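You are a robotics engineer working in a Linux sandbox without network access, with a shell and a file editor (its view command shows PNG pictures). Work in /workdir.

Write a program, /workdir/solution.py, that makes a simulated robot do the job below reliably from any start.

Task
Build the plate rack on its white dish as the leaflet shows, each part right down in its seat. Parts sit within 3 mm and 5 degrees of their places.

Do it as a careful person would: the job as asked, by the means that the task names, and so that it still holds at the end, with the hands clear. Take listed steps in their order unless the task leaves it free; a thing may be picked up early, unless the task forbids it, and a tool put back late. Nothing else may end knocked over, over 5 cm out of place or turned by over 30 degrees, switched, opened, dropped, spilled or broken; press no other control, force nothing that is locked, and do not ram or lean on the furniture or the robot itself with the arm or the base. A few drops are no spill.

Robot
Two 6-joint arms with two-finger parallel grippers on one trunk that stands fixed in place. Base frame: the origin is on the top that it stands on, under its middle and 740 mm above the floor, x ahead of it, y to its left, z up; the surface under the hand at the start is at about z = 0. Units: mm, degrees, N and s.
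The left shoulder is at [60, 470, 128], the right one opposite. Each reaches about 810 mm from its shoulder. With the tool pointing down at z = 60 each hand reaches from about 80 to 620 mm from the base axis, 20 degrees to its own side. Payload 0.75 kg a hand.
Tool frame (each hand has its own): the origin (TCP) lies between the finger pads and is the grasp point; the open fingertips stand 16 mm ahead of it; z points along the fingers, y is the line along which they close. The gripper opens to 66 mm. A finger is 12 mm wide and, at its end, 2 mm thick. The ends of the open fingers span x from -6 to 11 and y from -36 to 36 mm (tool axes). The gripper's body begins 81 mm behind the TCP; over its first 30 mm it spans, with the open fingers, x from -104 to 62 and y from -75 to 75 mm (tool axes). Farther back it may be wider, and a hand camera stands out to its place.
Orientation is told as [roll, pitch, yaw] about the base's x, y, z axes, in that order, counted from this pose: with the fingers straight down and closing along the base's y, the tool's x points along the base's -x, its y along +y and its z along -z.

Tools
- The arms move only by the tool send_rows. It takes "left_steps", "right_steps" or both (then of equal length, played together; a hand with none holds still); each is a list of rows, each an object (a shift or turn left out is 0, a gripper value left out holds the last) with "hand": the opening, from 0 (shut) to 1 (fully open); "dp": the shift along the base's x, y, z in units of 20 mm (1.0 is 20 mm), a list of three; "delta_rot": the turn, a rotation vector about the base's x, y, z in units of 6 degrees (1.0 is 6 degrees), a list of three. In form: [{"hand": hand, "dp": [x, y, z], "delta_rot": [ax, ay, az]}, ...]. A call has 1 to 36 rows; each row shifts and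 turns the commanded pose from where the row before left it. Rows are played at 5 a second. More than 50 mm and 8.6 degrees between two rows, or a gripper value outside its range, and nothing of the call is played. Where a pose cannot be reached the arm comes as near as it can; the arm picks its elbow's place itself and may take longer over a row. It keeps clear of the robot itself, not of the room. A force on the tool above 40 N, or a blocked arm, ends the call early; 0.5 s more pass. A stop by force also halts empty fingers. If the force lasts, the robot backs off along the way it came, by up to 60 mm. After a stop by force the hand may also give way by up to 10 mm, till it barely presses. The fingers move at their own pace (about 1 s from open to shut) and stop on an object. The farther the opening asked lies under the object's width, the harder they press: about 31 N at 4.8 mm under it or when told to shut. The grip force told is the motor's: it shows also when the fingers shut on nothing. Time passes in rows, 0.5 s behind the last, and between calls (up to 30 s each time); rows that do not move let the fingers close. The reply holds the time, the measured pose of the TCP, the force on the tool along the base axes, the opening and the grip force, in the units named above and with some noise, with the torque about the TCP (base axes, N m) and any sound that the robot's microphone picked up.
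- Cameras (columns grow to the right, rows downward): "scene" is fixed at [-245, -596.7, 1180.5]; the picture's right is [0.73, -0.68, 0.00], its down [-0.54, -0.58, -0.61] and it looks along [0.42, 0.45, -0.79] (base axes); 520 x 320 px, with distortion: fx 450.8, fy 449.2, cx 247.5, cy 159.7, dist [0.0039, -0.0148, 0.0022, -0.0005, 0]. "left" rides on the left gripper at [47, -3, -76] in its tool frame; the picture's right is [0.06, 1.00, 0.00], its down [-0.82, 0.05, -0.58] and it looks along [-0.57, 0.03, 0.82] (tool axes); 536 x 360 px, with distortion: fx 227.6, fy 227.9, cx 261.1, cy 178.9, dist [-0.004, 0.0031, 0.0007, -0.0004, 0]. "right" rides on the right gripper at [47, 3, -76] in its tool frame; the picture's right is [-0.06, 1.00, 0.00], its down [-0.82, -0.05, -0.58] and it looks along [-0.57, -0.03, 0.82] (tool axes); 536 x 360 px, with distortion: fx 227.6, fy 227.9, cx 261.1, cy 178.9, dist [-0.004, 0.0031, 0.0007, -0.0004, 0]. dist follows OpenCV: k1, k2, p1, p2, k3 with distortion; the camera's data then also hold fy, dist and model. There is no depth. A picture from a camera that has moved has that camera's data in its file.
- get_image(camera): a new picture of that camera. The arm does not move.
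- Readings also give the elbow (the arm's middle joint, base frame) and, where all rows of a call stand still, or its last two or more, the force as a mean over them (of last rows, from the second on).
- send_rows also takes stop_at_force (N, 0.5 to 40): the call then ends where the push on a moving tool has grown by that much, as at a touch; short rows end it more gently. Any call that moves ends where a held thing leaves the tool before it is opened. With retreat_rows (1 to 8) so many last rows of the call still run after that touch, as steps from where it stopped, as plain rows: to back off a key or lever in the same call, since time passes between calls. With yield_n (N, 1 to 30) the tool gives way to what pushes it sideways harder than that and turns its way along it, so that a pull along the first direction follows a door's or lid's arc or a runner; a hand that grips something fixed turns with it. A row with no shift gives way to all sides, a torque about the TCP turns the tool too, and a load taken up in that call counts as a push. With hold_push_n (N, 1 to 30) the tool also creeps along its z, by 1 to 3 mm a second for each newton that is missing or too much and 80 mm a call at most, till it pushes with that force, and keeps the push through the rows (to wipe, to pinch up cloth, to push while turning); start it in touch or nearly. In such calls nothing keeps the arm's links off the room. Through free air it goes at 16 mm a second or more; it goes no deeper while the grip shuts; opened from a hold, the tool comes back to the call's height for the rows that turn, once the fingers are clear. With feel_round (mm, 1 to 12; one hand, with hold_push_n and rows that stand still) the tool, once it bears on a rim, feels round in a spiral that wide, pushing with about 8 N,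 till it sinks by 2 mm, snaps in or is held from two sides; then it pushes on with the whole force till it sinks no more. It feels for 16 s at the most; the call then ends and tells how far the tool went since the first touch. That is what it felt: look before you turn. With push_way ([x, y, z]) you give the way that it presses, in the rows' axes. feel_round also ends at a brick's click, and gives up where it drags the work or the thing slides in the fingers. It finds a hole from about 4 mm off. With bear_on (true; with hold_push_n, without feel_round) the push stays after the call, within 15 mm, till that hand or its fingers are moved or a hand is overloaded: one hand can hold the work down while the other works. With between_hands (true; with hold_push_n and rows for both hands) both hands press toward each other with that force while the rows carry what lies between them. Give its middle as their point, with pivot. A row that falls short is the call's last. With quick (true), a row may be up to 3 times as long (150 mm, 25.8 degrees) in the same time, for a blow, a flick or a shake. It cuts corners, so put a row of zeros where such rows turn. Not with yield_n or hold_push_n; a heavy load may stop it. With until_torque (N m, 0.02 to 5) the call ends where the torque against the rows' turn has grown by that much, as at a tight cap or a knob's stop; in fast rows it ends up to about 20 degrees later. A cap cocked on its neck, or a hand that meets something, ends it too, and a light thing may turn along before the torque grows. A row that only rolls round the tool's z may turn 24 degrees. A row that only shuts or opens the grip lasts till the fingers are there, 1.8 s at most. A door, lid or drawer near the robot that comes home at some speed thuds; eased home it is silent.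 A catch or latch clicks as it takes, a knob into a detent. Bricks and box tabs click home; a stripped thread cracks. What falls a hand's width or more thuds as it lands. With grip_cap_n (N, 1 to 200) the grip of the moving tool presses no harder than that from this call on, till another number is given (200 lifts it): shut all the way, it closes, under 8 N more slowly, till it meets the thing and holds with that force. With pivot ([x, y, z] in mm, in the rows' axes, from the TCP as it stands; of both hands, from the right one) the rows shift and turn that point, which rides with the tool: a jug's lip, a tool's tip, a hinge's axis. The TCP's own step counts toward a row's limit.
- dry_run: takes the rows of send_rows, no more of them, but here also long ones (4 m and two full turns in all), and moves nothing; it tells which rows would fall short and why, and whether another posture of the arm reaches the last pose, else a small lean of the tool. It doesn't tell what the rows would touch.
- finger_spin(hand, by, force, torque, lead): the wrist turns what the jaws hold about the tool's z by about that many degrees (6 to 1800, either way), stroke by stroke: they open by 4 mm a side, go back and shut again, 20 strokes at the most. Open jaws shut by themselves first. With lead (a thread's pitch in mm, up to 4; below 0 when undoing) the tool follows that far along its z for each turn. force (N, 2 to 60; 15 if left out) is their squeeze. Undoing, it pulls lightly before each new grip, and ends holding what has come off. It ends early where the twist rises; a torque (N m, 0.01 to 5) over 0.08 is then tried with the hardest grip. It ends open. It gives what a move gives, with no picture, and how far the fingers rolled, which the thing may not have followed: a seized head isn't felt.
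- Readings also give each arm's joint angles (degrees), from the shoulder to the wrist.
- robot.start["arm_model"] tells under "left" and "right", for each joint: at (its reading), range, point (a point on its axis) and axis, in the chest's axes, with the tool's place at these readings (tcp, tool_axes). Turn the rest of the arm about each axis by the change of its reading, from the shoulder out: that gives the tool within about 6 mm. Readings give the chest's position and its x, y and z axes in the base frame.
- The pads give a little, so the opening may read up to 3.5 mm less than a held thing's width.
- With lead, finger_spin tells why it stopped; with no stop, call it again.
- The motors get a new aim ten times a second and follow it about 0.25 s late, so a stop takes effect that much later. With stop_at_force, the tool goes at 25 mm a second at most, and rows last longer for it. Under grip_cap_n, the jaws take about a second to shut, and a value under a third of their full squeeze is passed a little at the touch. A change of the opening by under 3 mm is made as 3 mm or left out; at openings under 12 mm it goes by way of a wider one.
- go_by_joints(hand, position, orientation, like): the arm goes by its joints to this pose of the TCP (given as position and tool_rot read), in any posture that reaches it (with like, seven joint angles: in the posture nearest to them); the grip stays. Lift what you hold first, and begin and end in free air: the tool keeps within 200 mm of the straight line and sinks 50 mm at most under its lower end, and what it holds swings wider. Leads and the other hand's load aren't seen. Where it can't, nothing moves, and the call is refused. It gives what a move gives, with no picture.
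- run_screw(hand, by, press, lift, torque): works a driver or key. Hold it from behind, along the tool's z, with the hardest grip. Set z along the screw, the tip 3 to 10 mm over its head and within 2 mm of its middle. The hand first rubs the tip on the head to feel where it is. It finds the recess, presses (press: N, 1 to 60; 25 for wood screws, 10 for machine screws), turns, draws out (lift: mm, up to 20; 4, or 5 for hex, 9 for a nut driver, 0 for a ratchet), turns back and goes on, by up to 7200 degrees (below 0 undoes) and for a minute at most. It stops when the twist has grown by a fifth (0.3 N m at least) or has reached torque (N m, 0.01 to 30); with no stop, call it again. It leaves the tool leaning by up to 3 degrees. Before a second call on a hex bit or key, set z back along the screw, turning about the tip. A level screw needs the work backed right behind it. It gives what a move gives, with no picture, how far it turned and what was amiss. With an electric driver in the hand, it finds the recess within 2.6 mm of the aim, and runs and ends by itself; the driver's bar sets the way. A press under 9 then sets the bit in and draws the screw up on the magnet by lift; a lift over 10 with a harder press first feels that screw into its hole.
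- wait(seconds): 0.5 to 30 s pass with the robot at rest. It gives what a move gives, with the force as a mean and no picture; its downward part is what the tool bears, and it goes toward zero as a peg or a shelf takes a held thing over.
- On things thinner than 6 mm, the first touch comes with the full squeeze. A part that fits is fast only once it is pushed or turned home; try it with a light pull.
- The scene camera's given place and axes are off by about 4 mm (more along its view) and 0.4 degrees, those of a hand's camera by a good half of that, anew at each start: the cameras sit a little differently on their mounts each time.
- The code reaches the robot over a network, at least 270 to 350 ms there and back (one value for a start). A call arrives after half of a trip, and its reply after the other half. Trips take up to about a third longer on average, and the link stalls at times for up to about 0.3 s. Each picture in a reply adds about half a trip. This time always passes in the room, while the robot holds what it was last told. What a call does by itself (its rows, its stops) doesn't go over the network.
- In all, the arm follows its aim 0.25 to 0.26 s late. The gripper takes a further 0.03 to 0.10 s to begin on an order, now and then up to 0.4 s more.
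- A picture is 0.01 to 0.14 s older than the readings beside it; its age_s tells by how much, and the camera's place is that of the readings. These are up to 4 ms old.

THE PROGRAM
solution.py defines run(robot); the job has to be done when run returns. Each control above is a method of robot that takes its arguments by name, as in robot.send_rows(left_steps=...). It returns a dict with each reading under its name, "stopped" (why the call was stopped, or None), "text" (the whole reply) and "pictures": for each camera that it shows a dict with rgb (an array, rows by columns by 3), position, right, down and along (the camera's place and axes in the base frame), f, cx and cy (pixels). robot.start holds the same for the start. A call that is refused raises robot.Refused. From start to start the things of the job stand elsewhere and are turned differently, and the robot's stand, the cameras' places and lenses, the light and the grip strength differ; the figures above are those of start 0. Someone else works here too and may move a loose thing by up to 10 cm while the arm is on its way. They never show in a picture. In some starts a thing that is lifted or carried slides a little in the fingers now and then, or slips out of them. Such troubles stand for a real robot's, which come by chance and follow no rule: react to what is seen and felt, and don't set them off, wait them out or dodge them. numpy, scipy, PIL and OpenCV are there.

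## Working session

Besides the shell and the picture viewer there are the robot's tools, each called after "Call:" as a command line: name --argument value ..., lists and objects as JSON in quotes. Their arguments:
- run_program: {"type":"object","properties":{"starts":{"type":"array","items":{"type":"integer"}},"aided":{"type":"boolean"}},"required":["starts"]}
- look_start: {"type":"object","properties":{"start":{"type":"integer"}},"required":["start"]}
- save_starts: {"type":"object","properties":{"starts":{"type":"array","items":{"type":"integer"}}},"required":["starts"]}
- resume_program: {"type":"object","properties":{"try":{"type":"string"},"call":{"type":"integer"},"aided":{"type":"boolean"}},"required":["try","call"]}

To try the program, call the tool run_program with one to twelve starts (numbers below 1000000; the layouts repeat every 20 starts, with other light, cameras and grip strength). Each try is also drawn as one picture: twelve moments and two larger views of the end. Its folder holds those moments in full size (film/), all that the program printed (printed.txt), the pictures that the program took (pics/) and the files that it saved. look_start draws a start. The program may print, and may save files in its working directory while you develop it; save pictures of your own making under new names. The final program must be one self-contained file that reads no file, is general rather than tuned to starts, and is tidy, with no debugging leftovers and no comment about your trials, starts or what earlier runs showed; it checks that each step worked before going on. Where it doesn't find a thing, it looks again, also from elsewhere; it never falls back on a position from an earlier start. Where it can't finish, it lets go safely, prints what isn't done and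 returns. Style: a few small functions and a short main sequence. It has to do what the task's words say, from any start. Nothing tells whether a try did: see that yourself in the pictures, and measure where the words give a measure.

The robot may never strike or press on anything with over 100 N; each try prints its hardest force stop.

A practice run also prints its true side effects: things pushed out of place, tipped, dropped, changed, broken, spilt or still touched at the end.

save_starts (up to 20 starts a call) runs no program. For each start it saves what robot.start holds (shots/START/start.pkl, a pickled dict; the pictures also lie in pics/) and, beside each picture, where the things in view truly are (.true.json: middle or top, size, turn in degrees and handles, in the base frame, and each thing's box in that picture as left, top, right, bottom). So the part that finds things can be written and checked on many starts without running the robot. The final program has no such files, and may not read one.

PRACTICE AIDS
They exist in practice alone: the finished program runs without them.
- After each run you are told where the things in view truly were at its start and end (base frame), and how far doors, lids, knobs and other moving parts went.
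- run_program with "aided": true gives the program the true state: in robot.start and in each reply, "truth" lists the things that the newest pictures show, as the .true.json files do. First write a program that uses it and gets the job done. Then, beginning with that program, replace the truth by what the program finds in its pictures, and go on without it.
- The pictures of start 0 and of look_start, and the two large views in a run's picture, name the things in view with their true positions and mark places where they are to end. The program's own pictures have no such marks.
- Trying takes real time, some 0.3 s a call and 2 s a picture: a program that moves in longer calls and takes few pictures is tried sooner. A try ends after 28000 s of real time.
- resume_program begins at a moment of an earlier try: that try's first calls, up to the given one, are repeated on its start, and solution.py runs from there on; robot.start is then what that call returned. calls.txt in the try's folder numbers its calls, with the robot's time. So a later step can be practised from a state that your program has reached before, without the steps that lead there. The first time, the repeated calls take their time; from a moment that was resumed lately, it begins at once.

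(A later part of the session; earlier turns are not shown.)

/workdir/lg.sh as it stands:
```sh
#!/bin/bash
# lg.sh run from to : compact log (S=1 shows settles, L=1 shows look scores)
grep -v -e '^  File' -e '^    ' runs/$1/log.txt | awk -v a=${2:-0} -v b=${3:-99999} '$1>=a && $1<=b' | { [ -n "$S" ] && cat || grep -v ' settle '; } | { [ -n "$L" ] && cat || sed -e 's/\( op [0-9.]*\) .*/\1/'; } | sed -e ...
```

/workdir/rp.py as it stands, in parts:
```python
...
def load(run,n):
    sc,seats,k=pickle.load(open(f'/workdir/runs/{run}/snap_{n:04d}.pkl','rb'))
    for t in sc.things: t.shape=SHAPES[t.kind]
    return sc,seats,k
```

```bash
cd /workdir && cat hp.py && python hp.py hoop 017_start0 017_start3 017_start10 017_start14 | cut -c1-220
```

```text
# history of true poses of things that are in the rack
import sys,pickle,numpy as np
name=sys.argv[1]
for run in sys.argv[2:]:
    L=pickle.load(open(f'/workdir/runs/{run}/rec.pkl','rb'));H={}
    for n,(c,kw,o) in enumerate(L,1):
        tr=o.get('truth')
        if c!='get_image' or not tr: continue
        for x in (tr['things'] if isinstance(tr,dict) else tr):
            if name in x['name']:
                p=x['centre']
                if 200<p[0]<400 and -170<p[1]<150 and p[2]<106:
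                    k=(round((p[1]+35.5)/30),round(p[0]/40));v=(p[0],p[1],p[2],x['tilt'])
                    if not H.setdefault(k,[]) or H[k][-1][1]!=v: H[k].append((n,v))
    print(run)
    for k in sorted(H): print('  ',k,' '.join('%d:%s'%(n,'/'.join('%g'%a for a in v)) for n,v in H[k]))
017_start0
   (0, 8) 155:305/-35/105/1 159:306/-37/103/2 173:306/-35/103/0 222:305/-35/103/0 439:305/-35/104/0 443:305/-35/103/0
   (1, 8) 195:306/-5/103/0 224:305/-5/103/0 439:306/-5/104/0 443:306/-5/103/0 466:305/-5/103/0
   (2, 8) 224:305/25/103/0 228:306/23/103/3 255:306/25/103/0 439:306/25/104/0 443:306/25/103/0
   (3, 8) 276:306/55/104/0 280:306/53/103/3 293:306/55/103/0 439:306/55/104/0 443:306/55/103/0
   (4, 8) 314:305/85/104/0 318:306/85/103/0 439:306/85/104/0 443:306/85/103/0
   (5, 8) 345:306/115/103/0 439:306/115/104/0 443:306/115/103/0
017_start3
   (0, 8) 177:305/-35/104/1 181:305/-35/103/0 457:305/-36/103/0 465:305/-35/103/0 533:305/-36/103/0 589:305/-35/103/0
   (1, 8) 203:305/-5/103/1 207:305/-5/103/0
   (2, 8) 231:305/26/104/0 235:305/23/103/3 248:305/22/103/4 261:305/25/103/0
   (3, 8) 286:305/53/103/2 306:305/54/103/2 310:305/53/103/2 330:305/55/103/0 477:305/55/104/0 481:305/55/103/0 604:306/55/103/0 615:305/55/103/0
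   (4, 8) 306:306/84/103/0 310:306/87/103/3 330:306/85/103/0 403:306/84/103/0 414:306/85/103/0 448:306/84/103/0 454:306/85/103/0 455:306/84/103/0 477:306/85/104/0 481:306/85/103/0 530:306/84/103/0 604:306/85/103/0
   (5, 8) 351:305/115/103/1 355:305/115/103/0 403:305/114/103/0 445:305/115/103/0 448:305/114/103/0 454:305/115/103/0 455:305/114/103/0 477:305/115/104/0 481:305/115/103/0 509:305/114/103/0 601:306/114/103/0 615:306/115/
017_start10
   (0, 8) 163:307/-35/105/0 168:306/-35/103/0 331:306/-36/103/0 389:306/-35/103/0 392:306/-36/103/0 401:306/-35/103/0 404:306/-36/103/0 412:306/-35/103/0 415:306/-36/103/0 427:306/-35/103/0 555:305/-35/103/0 576:305/-36/
   (1, 8) 191:306/-5/104/0 195:306/-5/103/0 331:306/-6/103/0 389:306/-5/104/0 392:306/-6/103/0 401:306/-5/103/0 404:306/-6/103/0 412:306/-5/103/0 415:306/-6/103/0 427:306/-5/103/0 579:306/-6/103/0
   (2, 8) 216:306/25/104/1 220:306/24/103/0 389:306/24/104/0 392:306/24/103/0 439:306/25/103/0 455:306/24/103/0 492:306/25/103/0 551:306/24/103/0
   (3, 8) 241:306/54/103/0 389:306/54/104/0 392:306/54/103/0
   (4, 8) 271:306/83/103/2 331:306/82/104/3 335:306/82/103/3 389:306/82/104/3 392:306/82/103/3 401:306/82/104/3 404:306/82/103/3 412:306/82/104/3 415:306/82/103/3 430:306/82/103/4 514:307/82/103/4 523:306/82/103/4 620:30
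   (5, 8) 295:306/115/104/1 299:306/115/103/0 331:306/114/103/0 389:306/115/104/0 392:306/114/103/0 401:306/115/103/0 404:306/114/103/0 412:306/115/103/0 430:307/115/103/0 576:307/114/103/0
017_start14
   (0, 6) 747:228/-30/103/3
   (0, 8) 222:306/-36/103/2 228:305/-35/103/0
   (1, 6) 747:241/-3/103/3
   (1, 8) 248:306/-5/104/0 252:306/-5/103/0
   (2, 6) 747:255/26/103/0
   (2, 8) 277:306/23/103/3 283:305/25/103/0 560:306/25/103/0
   (3, 7) 747:269/53/103/0
   (3, 8) 304:306/54/103/1 308:306/55/103/0 340:305/55/103/0 538:306/55/103/0
   (4, 7) 747:282/80/103/0
   (4, 8) 334:306/85/103/1 340:306/85/103/0 397:305/85/103/0 436:306/85/103/0
   (5, 8) 365:305/115/104/1 371:305/113/103/2 384:305/113/103/3 397:306/112/103/4 410:305/112/103/3 423:306/112/103/4 436:305/112/103/3 485:306/112/103/3 498:305/112/103/3 526:306/112/103/3 535:306/112/103/4 641:306/117/
   (6, 8) 747:324/134/98/6
```

```bash
cd /workdir && S=1 W=200 ./lg.sh 017_start14 362 400; cat rc.py; python rc.py 017_start14 374 384 | cut -c1-250
```

```text
363 895 look l [303.9 122.6 167.2 -154.9 -0 -178.3] op 4.6  hoop held [-0.4 41.9 93.4 -154.7 0.2 -179.6] dish: [0.3 114.3 48.6 0.2 -0.3 0.8] true [305 114 113] yaw -89.0 tilt 1 err [0.5 0.1 1 ]
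363 895 entered [0.5 11.2] 20.5
365 899 look l [303.4 124.2 157.5 -154.2 -0 -178.5] op 4.6  hoop held [-0.4 41.9 93.2 -154.7 0.3 -179.7] dish: [0.1 114.7 39.1 -0.5 -0.4 0.7] true [305 115 104] yaw -89.0 tilt 1 err [0.2 0.1 0.5]
365 899 after lower [0.6 1.7]
365 899 settle [-0.6 0.9 0 ]
366 902 settle [0.2 1.5 -0.7]
367 904 settle [-0.1 -0.4 0.8]
367 904 > let_go
371 910 look l [302.6 139.6 199.1 -154.7 -0.7 -178.6] op 66.1  hoop [303.6 120.7 53.7 2.2 0.2 1.2] dish: [-0.2 114.2 37.4 2.2 0.2 0.5] true [305 113 103] yaw -89.0 tilt 2 err [0.5 -0.7 -0.2]
371 910 check hoop 2.3 -0.1 1
371 910 SETBACK the hoop is 2.3 mm beside and -0.1 mm above its seat
371 910 > next_move
371 910 === move hoop 9 left grip 0
371 910 > approach
371 910 travel room 30 height 194 2
373 913 look l [303 135.7 194.5 -156.8 -0.1 -178.8] op 66.1  hoop [303.6 120.2 53.6 2.1 0.2 0.9] dish: [-0.2 113.9 37.3 2.1 0.2 0.2] true [305 113 103] yaw -89.0 tilt 2 err [0.4 -0.9 -0.4]
374 916 settle [-0.4 7.9 19.1]
375 919 settle [0.1 0.1 -0.7]
376 919 look l [303.5 127.2 175 -157.2 -0.2 -179.3] op 21.8  hoop [303.4 120 53.7 2.1 0.2 1 ] dish: [-0.3 113.9 37.4 2 0.2 0.3] true [305 113 103] yaw -89.0 tilt 2 err [0.4 -0.9 -0.3]
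376 919 settle [-0.3 7.1 17.1]
377 922 settle [-0.8 -0.7 0 ]
378 922 look l [302.7 119.3 158.2 -157.1 -0.3 -179.2] op 21.8  hoop [303.3 120 53.9 2 0.2 1 ] dish: [-0.2 113.9 37.6 2 0.1 0.4] true [305 113 103] yaw -89.0 tilt 2 err [0.4 -0.8 -0.1]
378 922 settle [-0.9 -0.8 0.1]
378 922 > grasp
379 925 settle [0.3 -4.6 0 ]
380 927 settle [-0.3 0.2 1.4]
380 927 > let_go
384 933 look l [302.7 141.2 197.1 -154.9 -0.2 -178.7] op 65.8  hoop [303.2 120.3 53.7 2.5 0.3 1 ] dish: [-0.2 114.1 37.4 2.5 0.3 0.4] true [305 113 103] yaw -89.0 tilt 3 err [0.6 -1.1 -0.3]
384 933 check hoop 2.7 0.0 1
384 933 SETBACK the hoop is 2.7 mm beside and 0.0 mm above its seat
384 933 > next_move
384 933 === move hoop 9 left grip 0
384 933 > approach
384 933 travel room 30 height 194 2
386 936 look l [304.6 134.5 195.2 -157.1 -0.3 -178.9] op 65.8  hoop [303.2 119.9 53.4 2.7 0.3 0.9] dish: [-0.2 114.2 37.1 2.6 0.2 0.3] true [305 113 103] yaw -89.0 tilt 3 err [0.5 -1.1 -0.6]
387 940 settle [0.5 8.1 19.6]
388 942 settle [-1 -0.3 -1.5]
389 942 look l [302.8 125.9 173.7 -158 -0.1 -179.4] op 22.0  hoop [303 120 53.5 2.6 0.3 0.9] dish: [-0.2 114.1 37.2 2.6 0.3 0.2] true [305 113 103] yaw -89.0 tilt 3 err [0.5 -1.1 -0.5]
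389 942 settle [-0.8 6.9 15.9]
390 945 settle [0.1 -0.7 -0.4]
391 945 look l [303.3 118.3 157.5 -157.7 -0.1 -179.1] op 22.0  hoop [303 120.1 53.8 2.6 0.3 0.9] dish: [-0.2 114.2 37.5 2.5 0.2 0.3] true [305 113 103] yaw -89.0 tilt 3 err [0.5 -1 -0.2]
391 945 settle [-0.2 -0.9 -0.5]
391 945 > grasp
392 948 settle [0.5 -5.5 0 ]
393 950 settle [0.8 -0.6 0.2]
393 950 > let_go
397 957 look l [303.3 141.7 194.3 -154.9 -0.5 -178.4] op 65.5  hoop [303.3 120.2 53.7 3.2 0.3 1.1] dish: [0.1 114 37.4 3.2 0.2 0.5] true [306 112 103] yaw -89.0 tilt 4 err [-0.1 -0.7 -0.4]
397 957 check hoop 3.3 -0.0 1
397 957 SETBACK the hoop is 3.3 mm beside and -0.0 mm above its seat
397 957 > next_move
397 957 === move hoop 9 left grip 0
397 957 > approach
397 957 travel room 30 height 194 2
399 960 look l [304.2 132.9 195.3 -158.3 -0.4 -179 ] op 65.5  hoop [303.5 119.6 53.4 3.1 0.3 0.9] dish: [0.1 113.8 37.1 3.1 0.3 0.2] true [306 112 103] yaw -89.0 tilt 4 err [-0.2 -0.8 -0.6]
400 963 settle [0.4 8 19.9]
import pickle,sys,numpy as np
np.set_printoptions(suppress=True,linewidth=200,precision=1)
R=pickle.load(open(f'runs/{sys.argv[1]}/rec.pkl','rb'));off=int(sys.argv[4]) if len(sys.argv)>4 else 0
for n,(name,kw,o) in enumerate(R,1+off):
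    if int(sys.argv[2])<=n<=int(sys.argv[3]) and name!='get_image':
        s='left' if 'left_steps' in kw or kw.get('hand')=='left' else 'right';rows=kw.get(s+'_steps',[])
        print(n,name[:4],s[0],len(rows),'dp',sum(np.array(r.get('dp',[0,0,0]))*20. for r in rows),'dr',sum(np.array(r.get('delta_rot',[0,0,0]))*6. for r in rows),{k:v for k,v in kw.items() if 'steps' not in k} or '',[round(r['hand']*66) for r in rows if 'hand' in r][:1] or '','->',o[s+'_position'],o[s+'_tool_rot'],'F',o[s+'_ft_force'],o[s+'_opening'],o['clock'],o['stopped'] or '')
374 send l 2 dp [0. 0. 0.] dr [0. 0. 0.]  [22] -> [305.3, 131.8, 191.5] [-21.7, -0.9, -1.4] F [-2.0, 1.9, -0.6] 21.8 916.4 
375 send l 7 dp [ -2.   -7.4 -24.2] dr [ 0.4  0.6 -0.6]   -> [305.6, 123.8, 172.0] [-21.3, -0.6, -1.9] F [-0.1, -0.6, 1.6] 21.8 918.7 
377 send l 7 dp [ -0.2  -7.5 -16.7] dr [-0.2  0.1  0.1]   -> [304.6, 115.6, 155.5] [-21.4, -0.5, -1.9] F [0.4, -0.4, 1.9] 21.8 922.0 
379 send l 3 dp [0. 0. 0.] dr [0. 0. 0.]  [0] -> [304.5, 115.6, 154.4] [-21.5, -0.5, -1.8] F [1.0, -0.1, 3.3] 4.6 925.0 
380 send l 5 dp [0.6 5.9 9. ] dr [-3.2 -1.   0.6]   -> [303.8, 120.1, 155.6] [-23.6, -0.8, -1.4] F [3.3, -3.1, 0.8] 4.6 926.9 
381 send l 2 dp [0. 0. 0.] dr [0. 0. 0.]  [22] -> [303.7, 120.3, 155.7] [-23.7, -0.8, -1.5] F [1.9, -3.2, 0.0] 21.8 928.4 
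382 send l 10 dp [ 1.1 17.1 40.1] dr [-0.1 -0.4  0.2]   -> [304.5, 137.2, 192.2] [-23.6, -0.6, -1.3] F [-0.4, -0.8, -1.5] 21.8 931.3 
383 send l 2 dp [0. 0. 0.] dr [0. 0. 0.]  [66] -> [305.0, 137.5, 193.3] [-23.6, -0.6, -1.3] F [-0.6, -0.3, -2.5] 65.8 933.1 
```

```bash
cd /workdir && cat > w2.py <<'E'
import pickle,sys,glob,numpy as np,collections
for run in sorted(glob.glob('runs/01[67]_start*')):
    L=pickle.load(open(run+'/rec.pkl','rb'));H=collections.defaultdict(list)
    for n,(c,kw,o) in enumerate(L,1):
        tr=o.get('truth')
        if c!='get_image' or not tr: continue
        for x in (tr['things'] if isinstance(tr,dict) else tr):
            if x['name'] in ('cross bar','long rail','plate hoop','glass peg','cutlery cup','cup divider'): continue
            v=(*x.get('centre',x.get('top',[0,0,0])),x.get('yaw'))
            h=H[x['name']]
            if not h or np.abs(np.subtract(h[-1][1][:3],v[:3])).max()>1: h.append((n,v))
    print(run,{k:[(n,v) for n,v in h][:4] for k,h in H.items() if len(h)>1}, list(H) if run.endswith('17_start0') else '')
import prog
for run in sorted(glob.glob('runs/017_start*')):
    D={e['n']:e for e in pickle.load(open(run+'/ds.pkl','rb'))}
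    ph=None;out=[];kind=None
    for l in open(run+'/log.txt'):
        w=l.split()
        if len(w)<4 or not w[0].isdigit(): continue
        if w[2]=='===': kind=w[4];out.append(' '+kind+':')
        if w[2]=='>': ph=w[3]
        if w[2]=='look' and ph=='insert':
            e=D[int(w[0])];b=dict(bar='dish',cup='dish',rail='bar',hoop='rail',peg='bar',divider='cup')[kind]
            out.append(str(sum(m for k,T,h,ip,m in e['things'] if k==b)))
    print(run,''.join(out))
E
python w2.py | cut -c1-900
```

```text
runs/016_start1 {} 
runs/016_start2 {} 
runs/016_start3 {} 
runs/016_start4 {} 
runs/016_start5 {} 
runs/016_start6 {} 
runs/016_start8 {} 
runs/016_start9 {} 
runs/017_start0 {} []
runs/017_start10 {} 
runs/017_start14 {} 
runs/017_start3 {} 
runs/017_start0  bar:1111 bar:0001 rail:0000 rail:0001 hoop:22222 hoop: hoop:22222 hoop:22222 hoop: hoop: hoop:22222 hoop: hoop:22222 hoop:22222 peg:11111 peg:22121 peg:11111 peg:22121 peg:11111 cup:0000 divider:11111
runs/017_start10  bar:1111 bar:1000 rail:0000 rail:0000 hoop:22222 hoop:22222 hoop:22222 hoop:22222 hoop:22222 hoop:22222 peg:11111 peg:22121 peg:11111111111111111111111111111110 peg:11111111111111111111 peg:22121 peg:11111 hoop: hoop: cup:0000 divider:11111
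runs/017_start14  bar:1111 bar: bar:1111 bar:1000 rail:0000 rail:0001 hoop:22222 hoop:22222 hoop:22222 hoop:22222 hoop:22222 hoop:22222 hoop: hoop: hoop: hoop: hoop: peg:12222 peg:22111 peg:11111111111111111111 peg:22111 peg:11122 hoop: cup: cup:0000 divider:11111 hoop:
runs/017_start3  bar:11111111 bar:0000 rail:0000 rail:0001 hoop:22222 hoop:22222 hoop:22222 hoop: hoop: hoop:22222 hoop:22222 hoop: hoop:22222 peg:11122 peg:22121 peg:11111111111111111111 peg:22121 peg:11111 cup:0000 divider:111101111010000000000000000000
```

```bash
cd /workdir && L=1 W=250 ./lg.sh 017_start3 60 160 | grep -e "=== move" -e " look" -e "> ins" -e felt -e after | cut -c1-250 | head -50
```

```text
61 166 look l [301.9 -64.6 49.3 -179.4 8.1 179.6] op 17.4 dis:79/0.32 bar:89/0.39  bar held [5 -0 27.5 -179.5 -8.1 179.9] dish: [0 -61.3 5.4 -0.1 0 -0 ] true [306 -61 42] yaw 0.0 tilt 0 err [-0.5 -0.2 -0.6]
61 166 after lower [0.3 -0.5]
65 174 look l [291.6 -65 110.6 -179.2 8.2 179.1] op 66.0 dis:216/0.34 rai:139/0.31 rai:100/0.47 bar:124/0.54  bar [300.9 -64.7 21.6 0.1 0 -0.6] dish: [0.4 -61.3 5.6 0 -0 -0.2] true [306 -61 42] yaw 0.0 tilt 0 err [-0.1 -0.3 -0.4]
65 174 === move bar 1 left grip 0
67 183 look l [418.5 318.8 106 -179.8 9.8 90.2] op 66.0 dis:143/0.25 hoo:98/0.49 rai:70/0.48 bar:124/0.51 rai:90/0.43 bar:86/0.53  bar [419.5 310.3 15.9 -0.1 -0.2 89.4] dish: [116.5 314.3 0 -0.1 -0.2 89.8] true [421 314 36] yaw -90.0 tilt 0 err [1 0.
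70 188 look l [417.9 316.8 85.7 -179.8 9.9 89.2] op 34.0 dis:78/0.25 hoo:97/0.50 rai:65/0.48 bar:124/0.48 rai:65/0.42 bar:48/0.45  bar [419.4 310.1 15.6 -0.1 -0.2 89.4] dish: [116.5 314.2 -0.2 -0.1 -0.2 89.8] true [421 314 36] yaw -90.0 tilt 0 err [1
72 191 look l [417.7 308.1 44.8 179.9 9.8 89 ] op 34.0 dis:71/0.31 rai:43/0.48 bar:102/0.47 rai:51/0.48  bar [419.5 310 15.3 -0 -0.1 89.5] dish: [116.5 314.1 -0.6 -0.1 -0.1 89.9] true [421 314 36] yaw -90.0 tilt 0 err [1 0.1 -0.6]
77 200 look l [417.4 311.3 94.5 180 9.8 89.7] op 17.4 hoo:138/0.52 bar:87/0.43  bar held [5 0.1 30.6 -179.9 -9.5 -179.9] dish: [114.5 315.2 47.6 0.2 -0.3 -89.9] true [419 316 84] yaw -90.0 tilt 0 err [1 -0.7 -0.4]
77 200 > insert
80 212 look l [299.7 135.2 82.8 179.3 9.5 179.4] op 17.2 hoo:130/0.41 bar:87/0.41  bar held [6.8 0.2 34.7 -179.7 -10.7 180 ] dish: [-3.1 139.1 31.6 1 1.1 -0.1] true [304 139 67] yaw 0.0 tilt 1 err [-1.2 -0.3 0.5]
82 214 look l [302.1 135.8 78.1 179.9 10.6 179.6] op 17.2 hoo:116/0.37 bar:87/0.40  bar held [6.7 0.2 34.9 -179.7 -10.6 180 ] dish: [0.2 139.4 26.7 0.4 -0.1 0 ] true [307 139 62] yaw 0.0 tilt 0 err [-1.4 0.2 0.7]
85 219 look l [302.2 135.8 70.9 -179.8 10.7 179.5] op 17.2 hoo:96/0.37 bar:89/0.40  bar held [6.7 0.2 35 -179.7 -10.6 180 ] dish: [0.4 139.2 19.4 0.1 -0.2 -0.2] true [307 139 55] yaw 0.0 tilt 1 err [-1.2 0.1 0.4]
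88 225 look l [302 135.6 57.5 -179.4 10.6 179.7] op 17.2 hoo:70/0.35 bar:88/0.43  bar held [6.6 0.1 35.1 -179.6 -10.6 179.9] dish: [0.1 138.7 5.9 -0.3 -0 0.1] true [307 139 42] yaw 0.0 tilt 0 err [-1.4 -0.2 -0.1]
88 225 after lower [0.5 -0.1]
92 234 look l [291.3 136.3 114.1 -178.8 11 179.8] op 66.0 dis:88/0.23 hoo:118/0.40 rai:78/0.40 bar:125/0.54 rai:59/0.46  bar [301.9 136.3 21.8 0.1 -0 -0.2] dish: [0.4 138.5 6 0.1 -0.1 0.1] true [307 139 42] yaw 0.0 tilt 0 err [-1.1 -0.5 -0 ]
92 234 === move rail 2 right grip 0
95 246 look r [439.6 -27.9 101.1 -179.4 20.1 -90.2] op 66.0 dis?:46/0.17 hoo:42/0.53 rai:94/0.55 bar:43/0.48 rai:148/0.50 bar:44/0.52  rail [441.2 -3.6 15.7 0.3 0 -90.3] dish: [140.7 -0.7 -0.1 0.3 0 -90 ] true [446 -1 34] yaw -90.0 tilt 0 err [0.1 0.
99 253 look r [441.6 -20.5 83.6 -179.6 20 -90.1] op 28.0 rai:93/0.56 rai:75/0.51  rail [441.3 -3.6 15.8 0.3 -0 -90.4] dish: [140.7 -0.6 0 0.3 -0 -90.1] true [446 -1 34] yaw -90.0 tilt 0 err [0.1 0.4 0 ]
101 257 look r [442.3 -3.9 39.5 -179.7 19.9 -90.5] op 28.0 rai:75/0.53 rai:57/0.37  rail [441.3 -3.5 15.8 0.3 -0 -90.4] dish: [140.8 -0.7 0 0.3 -0 -90.1] true [446 -1 34] yaw -90.0 tilt 0 err [0.2 0.4 0 ]
104 262 look r [441.7 -3.7 85.4 -179.8 19.8 -90.3] op 15.6 rai:56/0.54 rai:58/0.50  rail held [8.5 0.1 22.2 -180 -20 179.9] dish: [141.1 -1.2 45.8 -0.2 0.2 90 ] true [447 0 79] yaw -90.0 tilt 0 err [-0.5 -1.1 0.8]
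104 262 > insert
106 267 look r [254.8 36.5 110.7 179.9 20 -90.5] op 15.6 rai:58/0.59 hoo:42/0.36  rail held [8.6 0.1 22.4 -180 -19.9 179.9] dish: [-45.9 38.1 70.9 0 -0.1 89.9] true [260 39 103] yaw -90.0 tilt 0 err [-0.4 -0.9 1.9]
109 272 look r [254.7 37.4 98 179.9 19.8 -90.8] op 15.6 rai:58/0.57 hoo:51/0.33  rail held [8.6 0.1 22.5 -180 -19.9 179.9] dish: [-46.1 39.1 58 0.1 0.1 89.7] true [260 40 90] yaw -90.0 tilt 0 err [-0.6 -0.8 2 ]
111 274 look r [255.6 36.6 91.6 179.9 20.3 -90.6] op 15.6 rai:58/0.51 hoo:53/0.31  rail held [8.8 0.1 22.5 -179.9 -19.9 179.9] dish: [-45.1 38.5 51.6 0.1 -0.4 89.9] true [261 39 84] yaw -90.0 tilt 0 err [-0.5 -0.6 1.6]
114 284 felt [0.7 1.4]
115 284 look r [254.6 36.9 63.6 -179.8 20.2 -90.5] op 15.6 rai:58/0.44 hoo:60/0.29  rail held [8.8 0 22.2 -179.9 -20.1 179.9] dish: [-46 38.6 23.8 -0.1 -0.1 89.9] true [261 40 56] yaw -90.0 tilt 0 err [-1.5 -1.4 1.8]
115 284 after lower [0.4 1.6]
119 291 look r [256.9 16.5 137.5 -179.1 21.2 -90.6] op 65.6 dis:62/0.32 hoo:110/0.43 rai:91/0.59 bar:92/0.47 rai:64/0.53 hoo:69/0.31 hoo:49/0.32 hoo:77/0.27 hoo:63/0.32  rail [255 35.9 38.4 0.1 -0.1 89.6] dish: [-45.1 38.6 22.6 0.1 -0.1 89.9] true [2
119 291 === move rail 3 right grip 3
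121 296 look r [485.9 -54 109.8 -179.1 21 -90.4] op 65.6 dis?:50/0.06 rai:103/0.60 bar:52/0.60  rail [487.2 -4.8 15.6 0.8 -0.1 -90.6] dish: [187.3 -0.9 -0.1 0.8 -0.1 -90.3] true [492 -1 34] yaw -90.0 tilt 0 err [0.6 0.2 -0.1]
125 303 look r [485.1 -45.3 82.3 -179.2 19.9 -90 ] op 31.6 rai:99/0.62  rail [486.9 -4.8 15.7 0.8 -0.1 -90.6] dish: [187.3 -0.6 0 0.8 -0.1 -90.2] true [492 -1 34] yaw -90.0 tilt 0 err [0.6 0.4 0 ]
128 308 look r [485.7 -28.7 41.1 -179.3 20.1 -90.2] op 31.6 rai:80/0.58  rail [486.8 -5 15.8 0.8 -0.1 -90.5] dish: [187.3 -0.8 0.1 0.8 -0.1 -90.2] true [492 -1 34] yaw -90.0 tilt 0 err [0.5 0.2 0.1]
132 316 look r [487.5 -31.6 87.7 -179.3 19.8 -90.5] op 15.7 rai:61/0.49  rail held [-15.3 -0 32 -179.9 -20.1 179.9] dish: [188.5 -2.2 47.1 -0.6 0.3 89.8] true [493 -2 81] yaw -90.0 tilt 0 err [0.8 -0.1 0.1]
132 316 > insert
134 320 look r [345.6 8.6 108.9 -179.8 19.9 -90.5] op 15.7 rai:77/0.65 rai:61/0.62  rail held [-15.2 -0 32.1 -179.9 -20 179.9] dish: [46.2 37.1 68.2 -0.2 0 89.9] true [351 37 101] yaw -90.0 tilt 0 err [0.6 0.1 1.2]
137 325 look r [345.5 9.9 97.8 180 19.8 -90.7] op 15.7 rai:65/0.39 rai:61/0.55  rail held [-15 -0 32.1 -179.9 -20 179.8] dish: [46.1 38.1 56.9 0 0.1 89.8] true [351 38 90] yaw -90.0 tilt 1 err [0.6 0.2 0.9]
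144 337 look r [346.2 9.4 91.5 180 19.8 -90.6] op 15.7 rai:59/0.73 rai:60/0.48  rail held [-14.7 -0 32.2 -179.9 -19.9 179.8] dish: [46.6 37.4 50.4 0 0.1 89.9] true [352 38 84] yaw -90.0 tilt 1 err [0.2 -0.6 0.4]
148 346 look r [345.3 11.7 63.1 179.9 20.3 -90.6] op 15.7 rai:61/0.47  rail held [-14.6 -0.1 32 -180 -20.3 -180 ] dish: [45.8 39.6 22.3 0.1 -0.1 89.8] true [351 40 56] yaw -90.0 tilt 0 err [0.3 -0.4 0.3]
148 346 after lower [1.2 0.1]
152 354 look r [347.2 -13.5 126.1 179.7 20.4 -90.9] op 65.8 dis:51/0.27 hoo:63/0.51 rai:71/0.54 bar:81/0.59 rai:100/0.58 hoo:87/0.20 hoo:67/0.27 hoo:45/0.32  rail [345.4 35.8 38.2 -0.1 -0.1 89.5] dish: [45.6 38.9 22.4 -0.1 -0.1 89.9] true [351 40 56]
152 354 === move hoop 4 left grip 0
155 365 look l [288 350.1 161.2 -155.3 -1.1 179.7] op 66.0 dis?:76/0.08 hoo:250/0.53 rai:52/0.39 rai:95/0.49 hoo:55/0.19 hoo:60/0.36 hoo:89/0.32 hoo:60/0.31 hoo:46/0.38  hoop [285.8 330.9 21.2 -0.1 0.4 -0.5] dish: [-15.6 333.8 5.4 -0.1 0.3 -0.2] true
158 370 look l [285.8 342.3 139.7 -155 -0.5 179.7] op 21.4 hoo?:220/0.47 rai:41/0.37 bar:48/0.56 rai:72/0.47 hoo:54/0.28 hoo:60/0.38 hoo:60/0.30 hoo:54/0.37  hoop [285.8 330.9 21.3 -0 0.4 -0.5] dish: [-15.7 333.8 5.4 -0 0.4 -0.2] true [291 332 69] ya
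160 373 look l [285.3 335 124 -154.9 -0.4 179.4] op 21.4 hoo?:179/0.47 rai:62/0.52 hoo:54/0.29 hoo:53/0.30 hoo:58/0.30 hoo:43/0.37  hoop [285.7 331.2 21.2 0.1 0.4 -0.5] dish: [-15.7 333.9 5.4 0.1 0.4 -0.2] true [291 332 69] yaw -90.0 tilt 0 err [-0.9
```

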